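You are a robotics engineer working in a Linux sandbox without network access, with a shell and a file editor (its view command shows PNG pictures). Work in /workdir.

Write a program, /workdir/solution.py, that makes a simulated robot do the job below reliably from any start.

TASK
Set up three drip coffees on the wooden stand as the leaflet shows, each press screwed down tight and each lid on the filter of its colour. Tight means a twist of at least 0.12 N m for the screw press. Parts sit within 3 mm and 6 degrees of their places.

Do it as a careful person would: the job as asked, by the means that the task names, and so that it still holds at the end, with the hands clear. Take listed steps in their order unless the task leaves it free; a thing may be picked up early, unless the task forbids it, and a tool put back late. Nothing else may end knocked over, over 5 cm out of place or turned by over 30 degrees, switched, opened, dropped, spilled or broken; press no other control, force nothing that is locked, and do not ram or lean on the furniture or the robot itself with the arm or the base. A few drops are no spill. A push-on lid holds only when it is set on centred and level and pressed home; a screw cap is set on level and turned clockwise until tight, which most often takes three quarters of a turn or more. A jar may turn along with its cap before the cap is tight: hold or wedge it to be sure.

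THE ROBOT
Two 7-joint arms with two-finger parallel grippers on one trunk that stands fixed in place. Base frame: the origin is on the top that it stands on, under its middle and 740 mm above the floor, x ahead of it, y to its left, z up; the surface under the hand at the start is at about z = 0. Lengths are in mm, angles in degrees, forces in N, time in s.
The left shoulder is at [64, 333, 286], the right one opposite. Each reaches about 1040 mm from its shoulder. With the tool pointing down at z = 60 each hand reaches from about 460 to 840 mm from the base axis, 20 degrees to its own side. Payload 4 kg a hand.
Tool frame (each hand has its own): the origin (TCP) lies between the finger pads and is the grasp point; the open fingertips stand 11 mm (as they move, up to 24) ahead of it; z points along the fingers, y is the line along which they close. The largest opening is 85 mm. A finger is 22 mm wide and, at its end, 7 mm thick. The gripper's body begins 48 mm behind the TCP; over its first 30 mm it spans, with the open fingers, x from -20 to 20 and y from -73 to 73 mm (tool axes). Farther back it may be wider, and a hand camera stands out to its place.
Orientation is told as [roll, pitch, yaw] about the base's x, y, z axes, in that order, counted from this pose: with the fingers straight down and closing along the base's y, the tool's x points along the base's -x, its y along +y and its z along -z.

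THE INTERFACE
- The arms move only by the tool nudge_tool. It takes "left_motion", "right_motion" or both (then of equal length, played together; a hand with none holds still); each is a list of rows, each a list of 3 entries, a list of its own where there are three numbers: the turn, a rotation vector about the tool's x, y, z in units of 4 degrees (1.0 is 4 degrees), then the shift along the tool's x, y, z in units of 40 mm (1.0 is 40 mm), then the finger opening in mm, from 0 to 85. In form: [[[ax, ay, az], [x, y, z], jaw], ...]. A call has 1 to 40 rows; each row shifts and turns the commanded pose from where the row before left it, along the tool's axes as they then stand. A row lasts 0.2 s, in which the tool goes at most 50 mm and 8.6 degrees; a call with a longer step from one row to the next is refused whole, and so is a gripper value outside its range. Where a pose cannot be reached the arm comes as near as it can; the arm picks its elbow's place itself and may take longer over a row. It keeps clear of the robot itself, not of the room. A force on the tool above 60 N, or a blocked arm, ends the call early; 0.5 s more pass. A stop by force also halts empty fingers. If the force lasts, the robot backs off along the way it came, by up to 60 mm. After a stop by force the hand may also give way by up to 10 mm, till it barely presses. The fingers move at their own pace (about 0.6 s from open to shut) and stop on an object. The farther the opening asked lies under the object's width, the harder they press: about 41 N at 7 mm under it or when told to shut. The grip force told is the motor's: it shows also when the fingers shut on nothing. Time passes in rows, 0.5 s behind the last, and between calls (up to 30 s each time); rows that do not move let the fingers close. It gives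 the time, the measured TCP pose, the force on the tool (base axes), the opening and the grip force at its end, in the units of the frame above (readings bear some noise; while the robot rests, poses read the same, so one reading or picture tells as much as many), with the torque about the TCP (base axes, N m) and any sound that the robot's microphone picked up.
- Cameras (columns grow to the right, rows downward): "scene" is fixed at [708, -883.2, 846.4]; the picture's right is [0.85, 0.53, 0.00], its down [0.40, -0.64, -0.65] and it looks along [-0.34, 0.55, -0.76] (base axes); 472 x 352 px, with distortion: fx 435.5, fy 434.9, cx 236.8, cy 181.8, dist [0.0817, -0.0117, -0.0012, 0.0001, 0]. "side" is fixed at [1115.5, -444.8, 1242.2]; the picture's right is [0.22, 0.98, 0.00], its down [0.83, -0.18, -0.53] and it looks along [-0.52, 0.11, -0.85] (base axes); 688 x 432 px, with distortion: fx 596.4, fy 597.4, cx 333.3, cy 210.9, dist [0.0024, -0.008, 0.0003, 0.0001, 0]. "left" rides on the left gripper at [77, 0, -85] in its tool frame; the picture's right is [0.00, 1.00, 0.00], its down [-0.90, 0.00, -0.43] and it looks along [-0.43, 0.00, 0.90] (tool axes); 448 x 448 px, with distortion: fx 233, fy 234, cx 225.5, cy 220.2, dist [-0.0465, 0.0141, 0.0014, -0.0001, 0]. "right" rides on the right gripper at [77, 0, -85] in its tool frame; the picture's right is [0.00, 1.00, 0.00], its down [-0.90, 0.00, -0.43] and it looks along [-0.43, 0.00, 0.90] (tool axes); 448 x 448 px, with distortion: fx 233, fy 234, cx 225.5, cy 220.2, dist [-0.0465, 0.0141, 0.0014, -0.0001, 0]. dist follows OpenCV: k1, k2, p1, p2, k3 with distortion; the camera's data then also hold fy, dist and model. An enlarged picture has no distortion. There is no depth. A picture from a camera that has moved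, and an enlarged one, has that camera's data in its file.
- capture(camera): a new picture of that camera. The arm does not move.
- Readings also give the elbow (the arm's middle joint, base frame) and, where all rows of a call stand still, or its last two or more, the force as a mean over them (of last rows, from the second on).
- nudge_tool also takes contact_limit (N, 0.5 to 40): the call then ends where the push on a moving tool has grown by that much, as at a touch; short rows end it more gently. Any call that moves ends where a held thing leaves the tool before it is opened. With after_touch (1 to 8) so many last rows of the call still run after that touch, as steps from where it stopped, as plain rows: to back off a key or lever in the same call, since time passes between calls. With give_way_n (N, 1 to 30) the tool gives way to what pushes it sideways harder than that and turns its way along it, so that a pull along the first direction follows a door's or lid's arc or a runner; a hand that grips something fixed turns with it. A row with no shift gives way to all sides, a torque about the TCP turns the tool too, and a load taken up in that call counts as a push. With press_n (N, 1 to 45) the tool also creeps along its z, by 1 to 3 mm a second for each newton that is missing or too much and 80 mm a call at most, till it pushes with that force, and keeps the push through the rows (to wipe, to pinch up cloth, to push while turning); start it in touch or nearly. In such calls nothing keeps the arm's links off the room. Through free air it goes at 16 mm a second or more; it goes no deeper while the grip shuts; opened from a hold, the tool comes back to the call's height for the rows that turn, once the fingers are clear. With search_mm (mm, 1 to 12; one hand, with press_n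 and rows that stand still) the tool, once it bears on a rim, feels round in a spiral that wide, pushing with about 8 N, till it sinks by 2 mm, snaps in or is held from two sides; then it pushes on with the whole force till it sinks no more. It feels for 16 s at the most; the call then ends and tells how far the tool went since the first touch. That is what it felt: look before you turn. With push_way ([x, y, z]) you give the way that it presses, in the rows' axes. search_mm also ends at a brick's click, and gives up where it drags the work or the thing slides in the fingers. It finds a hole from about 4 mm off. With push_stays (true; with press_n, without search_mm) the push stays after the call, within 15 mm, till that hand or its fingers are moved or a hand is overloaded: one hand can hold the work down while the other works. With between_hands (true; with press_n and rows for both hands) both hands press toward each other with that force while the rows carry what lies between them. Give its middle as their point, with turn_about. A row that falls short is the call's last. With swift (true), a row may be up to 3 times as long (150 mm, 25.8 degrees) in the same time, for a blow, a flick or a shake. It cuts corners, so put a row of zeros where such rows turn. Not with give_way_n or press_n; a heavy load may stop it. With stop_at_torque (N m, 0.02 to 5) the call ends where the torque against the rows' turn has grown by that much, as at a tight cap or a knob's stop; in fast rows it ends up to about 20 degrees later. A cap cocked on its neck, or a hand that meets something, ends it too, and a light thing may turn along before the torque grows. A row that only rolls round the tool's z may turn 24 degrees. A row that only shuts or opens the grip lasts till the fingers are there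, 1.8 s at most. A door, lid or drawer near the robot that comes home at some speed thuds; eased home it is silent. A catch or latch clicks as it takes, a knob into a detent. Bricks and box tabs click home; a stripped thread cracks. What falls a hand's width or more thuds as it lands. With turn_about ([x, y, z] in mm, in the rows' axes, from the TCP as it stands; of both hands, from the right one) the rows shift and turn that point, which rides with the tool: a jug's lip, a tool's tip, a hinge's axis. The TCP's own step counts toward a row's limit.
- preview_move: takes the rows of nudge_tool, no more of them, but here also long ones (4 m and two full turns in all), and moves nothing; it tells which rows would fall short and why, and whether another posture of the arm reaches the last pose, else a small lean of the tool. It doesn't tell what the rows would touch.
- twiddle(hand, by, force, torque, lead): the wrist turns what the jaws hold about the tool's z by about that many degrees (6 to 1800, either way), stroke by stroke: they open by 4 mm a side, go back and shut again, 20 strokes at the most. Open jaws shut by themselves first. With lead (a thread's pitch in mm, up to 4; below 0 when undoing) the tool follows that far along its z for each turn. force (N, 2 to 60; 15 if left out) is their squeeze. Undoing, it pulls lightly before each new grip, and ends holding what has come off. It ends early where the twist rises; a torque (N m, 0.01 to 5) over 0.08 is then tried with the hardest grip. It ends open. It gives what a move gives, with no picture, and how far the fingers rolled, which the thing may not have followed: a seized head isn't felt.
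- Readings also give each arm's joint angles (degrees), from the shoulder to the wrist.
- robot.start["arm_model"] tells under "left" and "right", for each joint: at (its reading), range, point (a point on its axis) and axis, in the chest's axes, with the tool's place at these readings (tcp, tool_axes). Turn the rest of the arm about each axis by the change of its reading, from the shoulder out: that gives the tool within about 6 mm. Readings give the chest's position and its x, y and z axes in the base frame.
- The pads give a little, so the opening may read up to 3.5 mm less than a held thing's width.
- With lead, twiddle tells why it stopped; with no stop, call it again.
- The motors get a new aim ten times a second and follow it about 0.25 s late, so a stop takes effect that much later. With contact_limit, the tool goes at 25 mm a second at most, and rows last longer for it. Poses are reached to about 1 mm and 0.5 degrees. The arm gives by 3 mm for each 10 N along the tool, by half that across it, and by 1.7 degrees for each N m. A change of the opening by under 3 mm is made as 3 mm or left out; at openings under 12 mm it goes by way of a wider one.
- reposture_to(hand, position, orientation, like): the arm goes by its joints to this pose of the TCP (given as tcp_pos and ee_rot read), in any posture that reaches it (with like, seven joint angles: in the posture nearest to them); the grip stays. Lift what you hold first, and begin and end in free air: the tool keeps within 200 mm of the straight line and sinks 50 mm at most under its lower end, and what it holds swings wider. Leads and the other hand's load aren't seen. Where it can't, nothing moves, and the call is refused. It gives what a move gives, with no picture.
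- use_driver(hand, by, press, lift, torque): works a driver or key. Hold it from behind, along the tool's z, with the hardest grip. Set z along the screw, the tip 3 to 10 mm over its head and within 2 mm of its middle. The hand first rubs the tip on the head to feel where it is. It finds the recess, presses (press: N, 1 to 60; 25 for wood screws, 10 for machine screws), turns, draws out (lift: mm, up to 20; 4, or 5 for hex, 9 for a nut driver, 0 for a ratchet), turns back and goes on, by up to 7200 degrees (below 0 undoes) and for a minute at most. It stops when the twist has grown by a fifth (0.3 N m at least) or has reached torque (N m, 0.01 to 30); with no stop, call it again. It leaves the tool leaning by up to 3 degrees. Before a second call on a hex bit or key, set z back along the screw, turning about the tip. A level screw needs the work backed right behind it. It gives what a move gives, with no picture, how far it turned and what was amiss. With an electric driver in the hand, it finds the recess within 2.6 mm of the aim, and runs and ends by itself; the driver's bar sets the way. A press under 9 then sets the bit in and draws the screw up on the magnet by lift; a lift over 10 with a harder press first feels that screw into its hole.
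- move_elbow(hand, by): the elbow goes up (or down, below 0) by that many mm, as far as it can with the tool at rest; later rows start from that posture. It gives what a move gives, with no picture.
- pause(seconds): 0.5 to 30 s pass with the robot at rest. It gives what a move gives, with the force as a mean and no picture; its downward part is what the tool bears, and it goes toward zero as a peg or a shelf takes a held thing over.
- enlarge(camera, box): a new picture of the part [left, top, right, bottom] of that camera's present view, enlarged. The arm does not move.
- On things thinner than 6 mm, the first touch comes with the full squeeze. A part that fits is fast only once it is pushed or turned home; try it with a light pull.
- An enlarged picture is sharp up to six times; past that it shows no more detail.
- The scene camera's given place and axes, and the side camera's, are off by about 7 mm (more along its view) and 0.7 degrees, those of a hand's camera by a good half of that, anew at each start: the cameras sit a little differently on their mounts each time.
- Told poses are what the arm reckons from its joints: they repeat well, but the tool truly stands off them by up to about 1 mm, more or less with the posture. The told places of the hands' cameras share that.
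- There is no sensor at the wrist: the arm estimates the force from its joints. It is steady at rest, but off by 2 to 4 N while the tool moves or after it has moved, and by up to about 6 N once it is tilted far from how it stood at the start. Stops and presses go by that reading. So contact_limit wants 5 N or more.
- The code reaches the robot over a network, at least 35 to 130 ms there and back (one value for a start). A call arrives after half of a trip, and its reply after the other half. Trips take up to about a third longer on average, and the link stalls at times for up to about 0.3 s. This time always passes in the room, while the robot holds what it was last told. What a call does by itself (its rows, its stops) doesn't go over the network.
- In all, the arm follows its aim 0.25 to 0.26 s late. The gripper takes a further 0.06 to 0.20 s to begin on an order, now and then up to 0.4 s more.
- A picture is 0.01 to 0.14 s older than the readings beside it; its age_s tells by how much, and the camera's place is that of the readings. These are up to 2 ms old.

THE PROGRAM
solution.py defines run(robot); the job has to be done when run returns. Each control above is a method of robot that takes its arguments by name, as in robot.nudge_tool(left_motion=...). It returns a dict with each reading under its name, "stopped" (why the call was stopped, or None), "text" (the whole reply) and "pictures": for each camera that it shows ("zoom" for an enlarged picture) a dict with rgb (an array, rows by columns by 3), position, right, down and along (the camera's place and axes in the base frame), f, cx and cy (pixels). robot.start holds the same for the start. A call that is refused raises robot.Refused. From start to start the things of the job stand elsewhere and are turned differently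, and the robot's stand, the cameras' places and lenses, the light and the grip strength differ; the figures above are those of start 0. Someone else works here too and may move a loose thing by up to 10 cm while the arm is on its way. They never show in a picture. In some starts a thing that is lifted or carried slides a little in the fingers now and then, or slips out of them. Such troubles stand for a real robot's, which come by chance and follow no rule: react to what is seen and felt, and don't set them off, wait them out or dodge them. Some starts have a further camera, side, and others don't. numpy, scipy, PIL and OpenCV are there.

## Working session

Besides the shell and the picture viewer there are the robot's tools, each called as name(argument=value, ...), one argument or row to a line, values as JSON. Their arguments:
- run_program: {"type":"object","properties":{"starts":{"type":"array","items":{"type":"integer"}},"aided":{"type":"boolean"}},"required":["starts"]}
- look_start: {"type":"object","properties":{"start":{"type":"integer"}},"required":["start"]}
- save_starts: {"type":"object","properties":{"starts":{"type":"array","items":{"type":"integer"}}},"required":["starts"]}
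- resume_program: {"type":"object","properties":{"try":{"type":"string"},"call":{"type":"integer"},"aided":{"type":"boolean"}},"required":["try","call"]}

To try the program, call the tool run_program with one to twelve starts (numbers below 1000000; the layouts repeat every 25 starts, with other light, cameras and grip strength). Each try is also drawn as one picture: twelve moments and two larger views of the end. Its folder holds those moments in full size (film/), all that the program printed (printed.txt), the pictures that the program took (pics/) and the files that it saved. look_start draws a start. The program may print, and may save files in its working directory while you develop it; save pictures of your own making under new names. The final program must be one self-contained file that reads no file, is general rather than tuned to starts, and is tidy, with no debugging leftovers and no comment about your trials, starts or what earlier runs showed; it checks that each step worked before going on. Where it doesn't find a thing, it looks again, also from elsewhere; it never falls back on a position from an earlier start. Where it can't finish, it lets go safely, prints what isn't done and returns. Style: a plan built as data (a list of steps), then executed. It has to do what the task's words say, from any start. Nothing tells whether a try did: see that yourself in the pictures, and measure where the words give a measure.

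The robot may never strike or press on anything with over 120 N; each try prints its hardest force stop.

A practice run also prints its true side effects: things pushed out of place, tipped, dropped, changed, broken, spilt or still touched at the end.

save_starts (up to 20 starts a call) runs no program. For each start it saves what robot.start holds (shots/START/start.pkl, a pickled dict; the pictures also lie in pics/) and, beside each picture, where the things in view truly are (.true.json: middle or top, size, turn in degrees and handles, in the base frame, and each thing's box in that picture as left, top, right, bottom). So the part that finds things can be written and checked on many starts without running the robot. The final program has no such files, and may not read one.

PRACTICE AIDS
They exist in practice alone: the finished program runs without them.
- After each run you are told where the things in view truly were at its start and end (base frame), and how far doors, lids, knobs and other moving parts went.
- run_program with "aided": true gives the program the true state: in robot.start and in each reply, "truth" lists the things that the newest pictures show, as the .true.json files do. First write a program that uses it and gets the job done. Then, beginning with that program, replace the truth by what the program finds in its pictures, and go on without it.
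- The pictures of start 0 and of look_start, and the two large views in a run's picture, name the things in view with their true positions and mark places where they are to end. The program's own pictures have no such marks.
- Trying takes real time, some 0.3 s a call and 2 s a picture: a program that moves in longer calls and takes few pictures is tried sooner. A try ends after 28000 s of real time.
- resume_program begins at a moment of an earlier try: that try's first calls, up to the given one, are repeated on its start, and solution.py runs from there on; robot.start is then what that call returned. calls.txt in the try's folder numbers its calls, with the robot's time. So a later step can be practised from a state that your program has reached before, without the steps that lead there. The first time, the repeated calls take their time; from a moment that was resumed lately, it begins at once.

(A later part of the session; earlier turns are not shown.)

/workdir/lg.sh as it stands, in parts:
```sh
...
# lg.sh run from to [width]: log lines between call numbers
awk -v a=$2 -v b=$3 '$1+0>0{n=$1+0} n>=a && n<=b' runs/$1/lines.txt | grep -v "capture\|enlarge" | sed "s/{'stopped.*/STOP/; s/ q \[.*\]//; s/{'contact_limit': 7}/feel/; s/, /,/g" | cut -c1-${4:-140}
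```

```bash
cd /workdir; grep -n "###\|locate filter\|ear_turn" runs/032_start135/lines.txt | awk "/calibrate \('right/{f=1} f" | head -24 | cut -c1-150; grep -n -B3 -A3 "blocked" runs/032_start130/lines.txt | cut -c1-200
```

```text
111:### calibrate ('right',) cpu 19
115:  # locate filter [96.6,-111.2,-10.1] yaw -33 tilt 1.8 agree 0.29 TRUE [90.0, -108.0] z0.0 yaw 148.0 tilt 0
116:### TROUBLE the teal filter is not where it was
117:### recover  cpu 20
121:  # locate filter [81.3,-103.4,-2.1] yaw 0 tilt 0.4 agree 0.94 TRUE [90.0, -108.0] z0.0 yaw 148.0 tilt 0
122:  # ear_turn -31.4 TRUE [90.0, -108.0] z0.0 yaw 148.0 tilt 0
132:### calibrate ('right',) cpu 21
135:  # locate filter [93.0,-109.6,-9.7] yaw -31 tilt 2.9 agree 0.36 TRUE [90.0, -108.0] z0.0 yaw 148.0 tilt 0
136:### TROUBLE the teal filter is not where it was
137:### recover  cpu 22
141:  # locate filter [81.5,-103.6,-2.0] yaw 0 tilt 0.4 agree 0.95 TRUE [90.0, -108.0] z0.0 yaw 148.0 tilt 0
142:  # ear_turn -31.3 TRUE [90.0, -108.0] z0.0 yaw 148.0 tilt 0
156:### calibrate ('right',) cpu 23
159:  # locate filter [93.5,-110.4,-11.5] yaw -31 tilt 2.3 agree 0.32 TRUE [90.0, -108.0] z0.0 yaw 148.0 tilt 0
160:### TROUBLE the teal filter is not where it was
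161:### recover  cpu 24
165:  # locate filter [81.2,-103.5,-1.8] yaw 0 tilt 0.4 agree 0.94 TRUE [90.0, -108.0] z0.0 yaw 148.0 tilt 0
166:  # ear_turn -31.3 TRUE [90.0, -108.0] z0.0 yaw 148.0 tilt 0
176:### calibrate ('right',) cpu 25
179:  # locate filter [93.5,-109.6,-10.2] yaw -31 tilt 1.7 agree 0.31 TRUE [90.0, -108.0] z0.0 yaw 148.0 tilt 0
180:### TROUBLE the teal filter is not where it was
181:### recover  cpu 26
185:  # locate filter [81.4,-103.8,-2.0] yaw 0 tilt 0.4 agree 0.93 TRUE [90.0, -108.0] z0.0 yaw 148.0 tilt 0
186:  # ear_turn -31.3 TRUE [90.0, -108.0] z0.0 yaw 148.0 tilt 0
99-  # ear_turn 25.5 TRUE [169.0, -181.0] z0.0 yaw 25.0 tilt 0
100-  # solve_mounting [-2.1   2.41 -2.89] [ 0.26 -0.29 -0.07] misfit 0.131
101-### calibrate ('right',) cpu 15
102:47 nudge l 28  t 68.1 [350.3, 329.7, 368.9] [-0.1, 0.2, -179.7] F [-1.1, 1.8, -0.4] Tz 0.03 w 85.2 0.0 q [51, 6, -8] {'stopped': 'stopped in row 28 (left hand): the arm was blocked (upper arm on s
103:### TROUBLE the left arm was stopped: stopped in row 28 (left hand): the arm was blocked (upper arm on something outside); the commanded pose is now the measured one
104-### recover  cpu 15
105-### calibrate ('right',) cpu 15
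106-49 nudge r 40  t 77.2 [618.4, 18.9, 108.2] [-0.1, 0.1, 112.2] F [0.1, -1.6, 0.4] Tz -0.03 w 85.2 0.1 q [13, -12, -94] {'the left upper arm leant on something, up to 5 N': '', 'stops so far': 1}
--
212-  # locate glass [496.1,-122.2,10.0] yaw 120 tilt 0.2 agree 0.93 TRUE [496.0, -122.0] z10.0 yaw 42.0 tilt 0
213-### set_in_place ('filter', 0) cpu 28
214-  # choose right red filter [121.6,-10.0,0.0] yaw -79 tilt 0.0 w 59.6 polar [ 79. 326.  45.  52.   0.   0.]
215:146 nudge l 25  t 209.2 [352.8, 328.6, 364.6] [0.1, -0.1, 179.8] F [-1.5, 1.2, -0.4] Tz -0.07 w 84.9 0.0 q [55, 6, -7] {'stopped': 'stopped in row 25 (left hand): the arm was blocked (upper arm on
216:### TROUBLE the left arm was stopped: stopped in row 25 (left hand): the arm was blocked (upper arm on something outside); the commanded pose is now the measured one
217-### recover  cpu 29
218-### set_in_place ('filter', 0) cpu 29
219-  # choose right red filter [121.6,-10.0,0.0] yaw -79 tilt 0.0 w 59.6 polar [  79.  326.   45. -128.    0.    0.]
```

```bash
cd /workdir && awk "/set_in_place \('filter', 1\)/{f=1} /set_in_place \('filter', 2\)/{f=0} f" runs/032_start128/lines.txt | sed "s/{'stopped.*/STOP/; s/ q \[.*\]//; s/{'contact_limit': 7}/feel/; s/, /,/g" | grep -v "identify\|agree 0.[0-4]" | cut -c1-140 | head -90
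```

```text
### set_in_place ('filter',1) cpu 31
  # choose right gold filter [199.1,239.5,0.0] yaw -65 tilt 0.0 w 59.6 polar [ 76. 586.  45.   9.   0.   0.]
177 nudge r 11  t 265.9 [199.4,239.5,164.1] [0.0,-0.2,-95.3] F [-0.3,0.0,-0.7] Tz -0.03 w 85.1 0.0 
178 capture {'camera': 'right'} 
179 enlarge {'camera': 'right','box': [158,125,300,267]} 
  # locate filter [199.3,238.7,0.2] yaw -65 tilt 0.1 agree 0.98 TRUE [200.0,239.0] z0.0 yaw -64.0 tilt 0
  # ear_turn -64.8 TRUE [200.0,239.0] z0.0 yaw -64.0 tilt 0
181 nudge r 4  t 268.6 [199.1,238.3,89.6] [0.0,-0.2,-94.9] F [0.4,-0.1,-0.1] Tz 0.07 w 85.1 0.0 
182 enlarge {'camera': 'right','box': [136,141,324,329]} 
  # locate filter [199.5,238.6,0.3] yaw -65 tilt 0.1 agree 0.99 TRUE [200.0,239.0] z0.0 yaw -64.0 tilt 0
  # ear_turn -65.1 TRUE [200.0,239.0] z0.0 yaw -64.0 tilt 0
184 nudge r 2  t 269.8 [199.1,238.4,89.9] [0.0,-0.1,-94.9] F [0.6,-0.4,-0.1] Tz 0.08 w 85.1 0.0 
185 nudge r 9 feel t 272.2 [199.9,238.7,44.2] [0.0,-0.2,-95.4] F [-0.6,-1.0,-0.1] Tz 0.03 w 85.1 0.0 
186 nudge r 1  t 273.3 [199.6,238.9,44.3] [-0.1,-0.2,-95.4] F [-0.9,-0.9,0.7] Tz 0.01 w 60.5 33.3 
187 nudge r 4  t 274.7 [199.9,239.0,89.4] [-0.1,-0.2,-95.4] F [0.0,0.3,-2.4] Tz -0.19 w 59.9 32.9 
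189 nudge r 40  t 283.7 [201.9,-135.2,238.2] [-0.1,0.1,-179.9] F [0.6,0.9,-1.2] Tz 0.01 w 59.9 32.3 
190 nudge r 1  t 284.4 [201.9,-134.7,238.1] [-0.1,0.0,-179.8] F [0.3,0.9,-1.3] Tz 0.0 w 59.9 32.5 
191 enlarge {'camera': 'right','box': [169,29,291,151]} 
  # locate glass [288.5,-133.7,9.4] yaw 120 tilt 0.1 agree 1.00 TRUE [289.0,-134.0] z10.0 yaw 14.0 tilt 0
  # measure_seat [288.5,-133.7,89.0] yaw 120 tilt 0.0
193 nudge r 28  t 290.9 [287.7,-134.1,166.9] [0.1,-0.2,-179.9] F [-3.7,-3.7,3.9] Tz -0.02 w 59.6 31.1 
194 enlarge {'camera': 'right','box': [90,137,372,419]} 
### TROUBLE the gold filter does not show in the fingers
### recover  cpu 34
195 nudge r 1  t 292.2 [287.7,-134.1,166.9] [0.1,-0.2,-179.9] F [-3.7,-3.8,4.2] Tz -0.02 w 59.6 31.0 
### set_in_place ('filter',1) cpu 34
197 nudge r 11  t 295.2 [213.1,-176.6,162.8] [0.1,0.2,-150.2] F [1.7,-1.7,-1.8] Tz 0.01 w 59.6 31.1 
198 enlarge {'camera': 'right','box': [134,0,326,192]} 
### TROUBLE the glass is not where it was
### recover  cpu 34
199 nudge r 1  t 296.1 [213.2,-176.7,162.7] [0.1,0.2,-150.2] F [1.7,-1.6,-1.5] Tz 0.01 w 59.6 31.3 
201 nudge r 40  t 304.8 [180.7,-591.5,351.8] [0.0,-0.2,114.1] F [3.1,0.0,-0.9] Tz -0.14 w 59.6 31.0 
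202 nudge r 3  t 305.9 [159.5,-603.1,369.3] [0.0,-0.1,110.0] F [0.8,0.4,-1.7] Tz -0.08 w 59.6 30.7 
204 nudge l 26  t 311.8 [286.6,-132.8,239.7] [0.3,-0.2,116.3] F [0.6,0.4,-0.6] Tz 0.12 w 85.1 0.0 
205 capture {'camera': 'left'} 
  # fit_stand None
207 nudge l 4  t 314.5 [290.5,-132.0,321.0] [0.1,0.3,116.3] F [0.1,0.9,-0.5] Tz 0.05 w 85.1 0.1 
208 capture {'camera': 'left'} 
  # fit_stand None
210 nudge l 3  t 317.2 [290.2,-132.9,380.3] [-0.3,0.2,116.3] F [-1.2,1.1,-0.7] Tz 0.12 w 85.1 0.1 
211 capture {'camera': 'left'} 
  # fit_stand None
### TROUBLE the stand is not where it was
### set_in_place ('filter',1) cpu 38
213 nudge l 25  t 324.2 [335.8,419.6,369.6] [0.0,0.1,-162.1] F [0.3,0.7,0.4] Tz 0.08 w 85.1 0.2 
215 nudge r 40  t 333.0 [277.7,-145.5,239.9] [-0.1,-0.2,144.8] F [-1.2,-1.1,-3.0] Tz -0.09 w 59.6 30.8 
216 nudge r 7  t 334.9 [211.9,-90.5,240.5] [-0.1,-0.4,149.9] F [-0.2,-0.9,-0.8] Tz 0.06 w 59.6 31.1 
217 enlarge {'camera': 'right','box': [167,27,289,149]} 
### TROUBLE the glass is not where it was
### recover  cpu 39
218 nudge r 1  t 335.8 [212.1,-90.6,240.6] [-0.1,-0.3,149.9] F [-0.1,-0.9,-0.9] Tz 0.06 w 59.6 30.9 
220 nudge r 40  t 344.6 [198.4,239.1,119.1] [0.1,-0.1,-94.8] F [2.5,1.1,-1.8] Tz 0.12 w 59.6 31.2 
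221 nudge r 3  t 345.7 [199.2,239.0,91.4] [0.1,-0.1,-94.8] F [0.8,-1.8,-1.3] Tz -0.06 w 59.6 30.7 
222 nudge r 17 feel t 348.0 [198.4,239.4,75.0] [0.1,-0.1,-94.8] F [0.0,-0.8,1.2] Tz -0.09 w 59.6 31.1 STOP
223 nudge r 1  t 349.1 [199.2,239.0,74.9] [-0.2,0.1,-95.1] F [1.7,0.4,-0.7] Tz -0.02 w 84.8 0.0 
224 nudge r 3  t 350.3 [199.2,238.7,120.6] [-0.2,0.2,-95.1] F [0.6,-0.3,-2.0] Tz -0.08 w 84.8 0.0 
225 nudge r 1  t 351.0 [199.0,238.6,120.1] [-0.2,0.1,-95.1] F [0.4,-0.2,-2.2] Tz -0.07 w 84.8 0.1 
227 nudge r 18  t 355.3 [287.9,-134.0,239.6] [0.0,0.1,-139.4] F [0.6,0.8,-0.4] Tz -0.06 w 84.8 0.0 
228 capture {'camera': 'right'} 
  # fit_stand None
230 nudge r 4  t 358.0 [290.7,-132.8,319.4] [0.0,0.1,-139.3] F [0.0,-0.5,-0.6] Tz 0.04 w 84.8 0.0 
231 capture {'camera': 'right'} 
  # fit_stand None
233 nudge r 4  t 360.8 [290.1,-132.4,380.5] [0.0,0.1,-139.3] F [-0.8,1.4,-0.9] Tz -0.25 w 84.8 0.2 
234 capture {'camera': 'right'} 
  # fit_stand None
  # fit_stand [331.2,-97.4,0.0] yaw 136 tilt 0.0 TRUE [331.0,-103.0] z0.0 yaw -43.0 tilt 0
### set_in_place ('filter',1) cpu 43
  # choose right gold filter [199.5,238.6,0.0] yaw -65 tilt 0.0 w 59.6 polar [  76.  585.   45. -111.    0.    0.]
236 nudge r 22  t 368.3 [201.0,239.0,165.4] [-0.4,0.0,144.6] F [1.0,-1.5,0.7] Tz -0.13 w 84.8 0.1 
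237 capture {'camera': 'right'} 
238 enlarge {'camera': 'right','box': [161,127,301,267]} 
  # locate filter [199.1,239.4,0.1] yaw -65 tilt 0.2 agree 0.99 TRUE [200.0,239.0] z0.0 yaw -70.0 tilt 0
  # ear_turn -70.6 TRUE [200.0,239.0] z0.0 yaw -70.0 tilt 0
240 nudge r 4  t 371.3 [199.3,239.2,90.0] [0.4,0.0,139.5] F [0.5,0.1,0.9] Tz 0.23 w 84.8 0.0 
241 enlarge {'camera': 'right','box': [136,143,322,329]} 
  # locate filter [199.4,239.2,0.2] yaw -71 tilt 0.2 agree 0.99 TRUE [200.0,239.0] z0.0 yaw -70.0 tilt 0
  # ear_turn -70.8 TRUE [200.0,239.0] z0.0 yaw -70.0 tilt 0
243 nudge r 2  t 372.6 [199.3,239.3,90.4] [0.3,0.0,139.0] F [-0.8,0.7,2.3] Tz 0.23 w 84.8 0.1 
244 nudge r 10 feel t 375.1 [199.3,239.5,45.1] [0.4,0.0,139.0] F [-1.3,-1.0,-1.9] Tz 0.19 w 84.8 0.1 
245 nudge r 1  t 376.2 [199.1,239.5,45.0] [-0.2,-0.1,139.0] F [0.5,-0.8,-1.5] Tz 0.0 w 59.9 33.9 
246 nudge r 4  t 377.6 [199.1,239.3,90.5] [-0.2,0.0,139.0] F [0.8,0.5,-1.8] Tz 0.12 w 59.9 33.7 
248 nudge r 39  t 386.3 [242.1,-98.4,239.8] [0.0,-0.1,179.9] F [0.0,1.8,-4.2] Tz 0.02 w 59.9 34.0 
249 enlarge {'camera': 'right','box': [170,29,290,149]} 
  # locate glass [332.0,-100.8,9.5] yaw 121 tilt 0.1 agree 1.00 TRUE [332.0,-101.0] z10.0 yaw 17.0 tilt 0
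  # measure_seat [332.0,-100.8,89.0] yaw 121 tilt 0.0
251 nudge r 23  t 391.8 [332.5,-100.4,163.8] [0.0,-0.2,179.9] F [-0.6,-1.0,-1.9] Tz -0.02 w 59.9 33.6 
252 enlarge {'camera': 'right','box': [90,137,372,419]} 
  # locate filter [332.8,-100.4,119.0] yaw 180 tilt 0.3 agree 0.97 TRUE [333.0,-101.0] z119.0 yaw -29.0 tilt 0
  # measure_load hold [ 0.5  0.  44.8]
```

```bash
cd /workdir && cat mk.sh && cat ed.py && wc -l src/*.py
```

```text
#!/bin/sh
cd /workdir
cat src/p1_head.py src/p2_see.py src/p3_arm.py src/p4_job.py > final.py
if [ "$1" = final ]; then cp final.py solution.py; else cat final.py src/dev_rec.py > solution.py; fi
python3 -c "import ast;ast.parse(open('solution.py').read())"; python3 -m pyflakes final.py 2>/dev/null
def sub(f,a,b,n=1):
    f='/workdir/src/'+{'1':'p1_head','2':'p2_see','3':'p3_arm','4':'p4_job','d':'dev_rec'}[str(f)]+'.py'
    s=open(f).read(); assert s.count(a)>=1,(f,a); assert n==0 or s.count(a)==n,(s.count(a),a); open(f,'w').write(s.replace(a,b))
   66 src/dev_rec.py
   98 src/p1_head.py
  586 src/p2_see.py
  231 src/p3_arm.py
  891 src/p4_job.py
 1872 total
```

```bash
cd /workdir && cat src/p1_head.py && cat src/p3_arm.py
```

```text
"""Sets up three drip coffees on the wooden stand, in the order of the leaflet.

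The hand cameras find the parts by their round edges. Every part is looked at
before it is gripped, in the fingers, and again once it sits in its place.
Lengths are in mm, angles in degrees, poses are 4 x 4 matrices in the base frame.
"""
import itertools
from contextlib import suppress
from dataclasses import dataclass

import cv2
import numpy as np
from scipy.ndimage import maximum_filter
from scipy.optimize import least_squares
from scipy.spatial import cKDTree
from scipy.spatial.transform import Rotation


class Trouble(Exception):
    """A step did not work as planned."""


class Missing(Trouble):
    """A thing, given after the words, is not where it was; None stands for the stand."""


# ------------------------------------------------------------------ poses

UP = np.array([0.0, 0.0, 1.0])
FINGERS_DOWN = np.diag([-1.0, 1.0, -1.0, 1.0])
inv = np.linalg.inv
norm = np.linalg.norm


def frame(place=(0, 0, 0), yaw=0.0, pitch=0.0, roll=0.0):
    pose = np.eye(4)
    pose[:3, :3] = Rotation.from_euler("xyz", [roll, pitch, yaw], degrees=True).as_matrix()
    pose[:3, 3] = place
    return pose


def small_move(six):
    """The pose given by a shift and a rotation vector."""
    pose = np.eye(4)
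    pose[:3, :3] = Rotation.from_rotvec(six[3:], degrees=True).as_matrix()
    pose[:3, 3] = six[:3]
    return pose


def shifted(pose, by):
    pose = pose.copy()
    pose[:3, 3] += by
    return pose


def apply(pose, points):
    return np.asarray(points, float) @ pose[:3, :3].T + pose[:3, 3]


def unit(vectors):
    return vectors / np.maximum(norm(vectors, axis=-1, keepdims=True), 1e-9)


def wrap(angle, period=360.0):
    return (angle + period / 2) % period - period / 2


def heading(vector):
    return np.degrees(np.arctan2(vector[1], vector[0]))


def yaw_of(pose):
    return heading(pose[:3, 0])


def tilt_of(pose):
    return np.degrees(np.arccos(min(1.0, pose[2, 2])))


def level(pose, height):
    """The pose set upright at a height."""
    return frame((*pose[:2, 3], height), yaw_of(pose))


def same_way(pose, like):
    """The pose, or the same turned half round, whichever points more like the other."""
    return pose @ frame(yaw=180 * (pose[:3, 0] @ like[:3, 0] < 0))


def apart(a, b):
    """The level distance between two poses."""
    return norm(a[:2, 3] - b[:2, 3])


def turn_between(a, b):
    return Rotation.from_matrix(a[:3, :3].T @ b[:3, :3]).as_rotvec(degrees=True)


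# ------------------------------------------------------------------ the arms

UPPER_ARM, FOREARM, WRIST = 421.0, 314.4, 309.5
SPAN = (265.0, 718.0)       # shoulder to wrist, short of the elbow's limits
BEND = (14.0, 112.0)        # between forearm and tool
ROLL, TWIST = 100.0, 152.0  # of the forearm and of the last joint, either way
OPEN = 85.0
GIVE = 0.42                 # mm that a push of 1 N puts between the aim and the tool
STILL = [[0, 0, 0], [0, 0, 0]]


def tip_ahead(opening):
    """How far the fingertips stand ahead of the TCP."""
    return np.interp(opening, [0, 20, 40, 60, 75, 85], [24.5, 24.0, 22.5, 19.0, 15.0, 11.0])


def chain(a, b, radius):
    """Balls (x, y, z, radius) along a line."""
    count = int(norm(np.subtract(b, a)) / radius) + 2
    return np.c_[np.linspace(a, b, count), np.full(count, radius)]


def moved_balls(pose, balls):
    return np.c_[apply(pose, balls[:, :3]), balls[:, 3]]


def hand_balls(opening):
    """Balls that fill the fingers, the gripper, its cameras and the wrist (tool frame)."""
    half, tip = opening / 2, tip_ahead(opening)
    finger = [(-7, half + 4, tip - 4, 4), (7, half + 4, tip - 4, 4), (0, half + 7, tip - 14, 8),
              (0, half + 7, tip - 26, 10), (0, half + 12, tip - 42, 14), (0, half / 2 + 32, -40, 16),
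              (0, half / 5 + 48, -72, 18), (0, 20, -62, 20), (58, 28, -155, 24)]
    body = [(0, 0, -100, 42), (-46, 0, -108, 24), (80, 0, -100, 22)]
    return np.vstack([finger, np.multiply(finger, [1, -1, 1, 1]), body,
                      chain([0, 0, -145], [0, 0, -WRIST], 48)])


REST_BEARINGS = {"right": (-35, -52, -70), "left": (-20, 0, 18, 35, 52, 70)}
MAST = np.vstack([[(0, 0, 25, 56), (-5, 0, 100, 50), (-110, 0, 900, 100)],
                  chain([0, 0, 130], [-150, 0, 800], 28)])


def tool_pose(place, yaw, pitch=0.0):
    """The fingers point down; with a positive pitch their tips lean to the camera's side."""
    return frame(place, yaw, pitch) @ FINGERS_DOWN


def line(start, goal):
    """Poses along a straight way."""
    shift, swing = goal[:3, 3] - start[:3, 3], turn_between(start, goal)
    count = int(max(norm(shift) / 30, norm(swing) / 7)) + 1
    return [shifted(start @ small_move(np.r_[0, 0, 0, swing * share]), shift * share)
            for share in np.arange(1, count + 1) / count]


class Arm:
    """One arm: its readings, its camera, what it can reach, and its moves."""

    def __init__(self, robot, name, readings):
        self.robot, self.name, self.readings = robot, name, readings
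        model = robot.start["arm_model"][name]
        self.shoulder = np.array([*model["point"][0][:2], readings["chest position"][2]])
        self.twist_sign = -np.sign(np.dot(model["axis"][6], np.array(model["tool_axes"])[:, 2]))
        self.lens = robot.start["pictures"][name]
        self.mount = inv(self.pose) @ camera_pose(self.lens)
        self.aim, self.jaw, self.load = self.pose, OPEN, None
        self.rests = [self.resting(REST_BEARINGS[name][0])]     # the farthest out of the way first
        self.idle_twists = []                                   # what it reads with nothing to turn

    def reading(self, what):
        return np.array(self.readings[f"{self.name}_{what}"], float)

    @property
    def pose(self):
        return frame(self.reading("tcp_pos"), *self.reading("ee_rot")[::-1]) @ FINGERS_DOWN

    @property
    def twist(self):
        return self.reading("wrist_torque")[2]

    # what it sees

    def view(self, picture):
        return View(picture, self.pose, self.mount, float(self.reading("width")))

    def look(self):
        return self.view(self.call("capture", camera=self.name)["pictures"][self.name])

    def zoom(self, points):
        """An enlarged picture of these points."""
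        pixels = pinhole(self.lens, self.pose @ self.mount, points)
        size = np.array(self.lens["rgb"].shape[1::-1])
        half = int(np.clip(np.ptp(pixels, axis=0).max(), size.min() / 6, size.min()) / 2)
        middle = np.clip((pixels.min(axis=0) + pixels.max(axis=0)) / 2, half, size - half).astype(int)
        box = np.r_[middle - half, middle + half].tolist()
        return self.view(self.call("enlarge", camera=self.name, box=box)["pictures"]["zoom"])

    # what it can reach

    def polar(self, pose):
        """Bearing and radius of the wrist, height of the TCP, twist, pitch and roll of a pose."""
        wrist = pose[:3, 3] - WRIST * pose[:3, 2] - self.shoulder
        roll, pitch, yaw = Rotation.from_matrix((pose @ FINGERS_DOWN)[:3, :3]).as_euler("xyz", degrees=True)
        bearing = heading(wrist)
        return np.array([bearing, norm(wrist[:2]), pose[2, 3], wrap(yaw - bearing - 180), pitch, roll])

    def from_polar(self, bearing, radius, height, twist=0.0, pitch=0.0, roll=0.0):
        """The pose with these values, drawn in or pushed out as far as the arm needs."""
        pose = frame((0, 0, height), bearing + twist + 180, pitch, roll) @ FINGERS_DOWN
        rise = height - WRIST * pose[2, 2] - self.shoulder[2]
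        radius = np.clip(radius, *np.sqrt(np.maximum(np.square(SPAN) - rise ** 2, 1.0)) + [0.01, -0.01])
        way = np.array([np.cos(np.radians(bearing)), np.sin(np.radians(bearing))])
        pose[:2, 3] = self.shoulder[:2] + radius * way + WRIST * pose[:2, 2]
        return pose

    def raised(self, pose, by):
        return self.from_polar(*self.polar(pose) + [0, 0, by, 0, 0, 0])

    def resting(self, bearing):
        return self.from_polar(bearing, 290, 370)

    def over(self, place, twist=0.0):
        """The upright pose at a place; with no twist the camera is on the far side."""
        return tool_pose(place, heading(place - self.shoulder) + 180 + twist)

    def posture(self, pose):
        """Elbow, wrist and strain with the elbow up; a strain over 1 is out of reach."""
        wrist = pose[:3, 3] - WRIST * pose[:3, 2]
        reach, way = norm(wrist - self.shoulder), unit(wrist - self.shoulder)
        along = np.clip((UPPER_ARM ** 2 - FOREARM ** 2 + reach ** 2) / (2 * reach), -UPPER_ARM, UPPER_ARM)
        elbow = self.shoulder + along * way + np.sqrt(UPPER_ARM ** 2 - along ** 2) * unit(UP - way * way[2])
        forearm = pose[:3, :3].T @ unit(wrist - elbow)
        hinge = pose[:3, :3].T @ unit(np.cross(UP, way))
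        bend = np.degrees(np.arccos(np.clip(forearm[2], -1, 1)))
        roll = heading([np.cross(hinge, forearm)[2], hinge[2]])
        strain = max(abs(2 * reach - sum(SPAN)) / np.ptp(SPAN), abs(2 * bend - sum(BEND)) / np.ptp(BEND),
                     abs(roll) / ROLL, abs(heading(forearm)) / TWIST, abs(heading(way)) / 150)
        return elbow, wrist, strain

    def column(self):
        return chain(self.shoulder * [1, 1, 0], self.shoulder, 50)

    def links(self, pose):
        elbow, wrist, _ = self.posture(pose)
        return np.vstack([chain(self.shoulder + 60 * UP, elbow, 52), chain(elbow, wrist, 50)])

    def balls(self, pose):
        return np.vstack([self.column(), self.links(pose), moved_balls(pose, hand_balls(OPEN))])

    def sweep(self, goal, height, pull=0.0):
        """Poses that swing round the shoulder to a goal, at least so high and drawn in halfway by so much."""
        first, last = self.polar(self.pose), self.polar(goal)
        felt = self.twist_sign * self.reading("joint angles")[6]
        first[3] = felt + wrap(first[3] - felt)
        corners = [first, first.copy(), (first + last) / 2, last.copy(), last]
        corners[2][1:3] = corners[2][1] - pull, min(first[2], last[2])
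        for corner in corners[1:4]:
            corner[2] = max(height, corner[2])
        path = []
        for a, b in zip(corners, corners[1:]):
            arc = np.radians(b[0] - a[0]) * max(a[1], b[1])
            count = int(max(norm([arc, *(b - a)[1:3]]) / 30, norm((b - a)[3:]) / 7)) + 1
            if norm(b - a) > 1:
                path += [self.from_polar(*values) for values in np.linspace(a, b, count + 1)[1:]]
        return path[:-1] + [goal]

    def can_follow(self, path):
        rows = self.rows(path[:-1:len(path) // 39 + 1] + path[-1:], step=1e4, turn=1e4)
        return "fall short" not in self.robot.preview_move(**{f"{self.name}_motion": rows})["text"]

    # its moves

    def rows(self, path, step=45.0, turn=8.0):
        rows, here = [], self.aim
        for goal in path:
            shift, swing = goal[:3, 3] - here[:3, 3], turn_between(here, goal)
            count = int(max(norm(shift) / step, norm(swing) / turn)) + 1
            axes, each = here[:3, :3], Rotation.from_rotvec(swing / count, degrees=True).as_matrix()
            for _ in range(count):
                rows.append([list(swing / count / 4), list(axes.T @ shift / count / 40), self.jaw])
                axes = axes @ each
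            here = goal
        return rows

    def call(self, control, **arguments):
        reply = getattr(self.robot, control)(**arguments)
        self.readings.update(reply)
        return reply

    def play(self, rows, goal, **options):
        """Runs rows that lead to a goal; returns why they stopped early, or None."""
        for at in range(0, len(rows), 40):
            stopped = self.call("nudge_tool", **{f"{self.name}_motion": rows[at:at + 40]}, **options)["stopped"]
            if stopped:
                break
        # Rows count from the arm's own aim, which the readings follow only to within a step of its motors.
        miss = np.r_[apply(inv(goal), self.pose[:3, 3]), turn_between(goal, self.pose)]
        arrived = not stopped and abs(miss).max() < 1.2
        self.aim = goal @ small_move(0.3 * miss) if arrived else self.pose
        return stopped

    def move(self, *path):
        """Moves through free air, and gently with a part in the fingers."""
        rows = self.rows(path, 16.0, 7.0) if self.load else self.rows(path)
        stopped = self.play(rows + [STILL + [self.jaw]], path[-1])
        if stopped:
            raise Trouble(f"the {self.name} arm was stopped: {stopped}")

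    def settle(self, goal):
        """Moves to a near pose, as exactly as the motors can."""
        for _ in range(3):
            self.move(goal)
            if norm(self.pose[:3, 3] - goal[:3, 3]) < 0.7 and norm(turn_between(self.pose, goal)) < 0.5:
                return
        if norm(self.pose[:3, 3] - goal[:3, 3]) > 2.0:
            raise Trouble(f"the {self.name} arm does not reach its aim")

    def feel(self, goal, step):
        """Moves gently till the goal or a touch; says whether it touched."""
        return bool(self.play(self.rows([goal], step), goal, contact_limit=7))

    def set_jaw(self, opening):
        self.jaw = float(opening)
        self.play([STILL + [self.jaw]], self.aim)
        return float(self.reading("width"))

    def lift_elbow(self):
        """Brings back an elbow that has wandered to the side."""
        if norm(self.reading("elbow") - self.posture(self.pose)[0]) > 120:
            self.call("move_elbow", hand=self.name, by=300)
```

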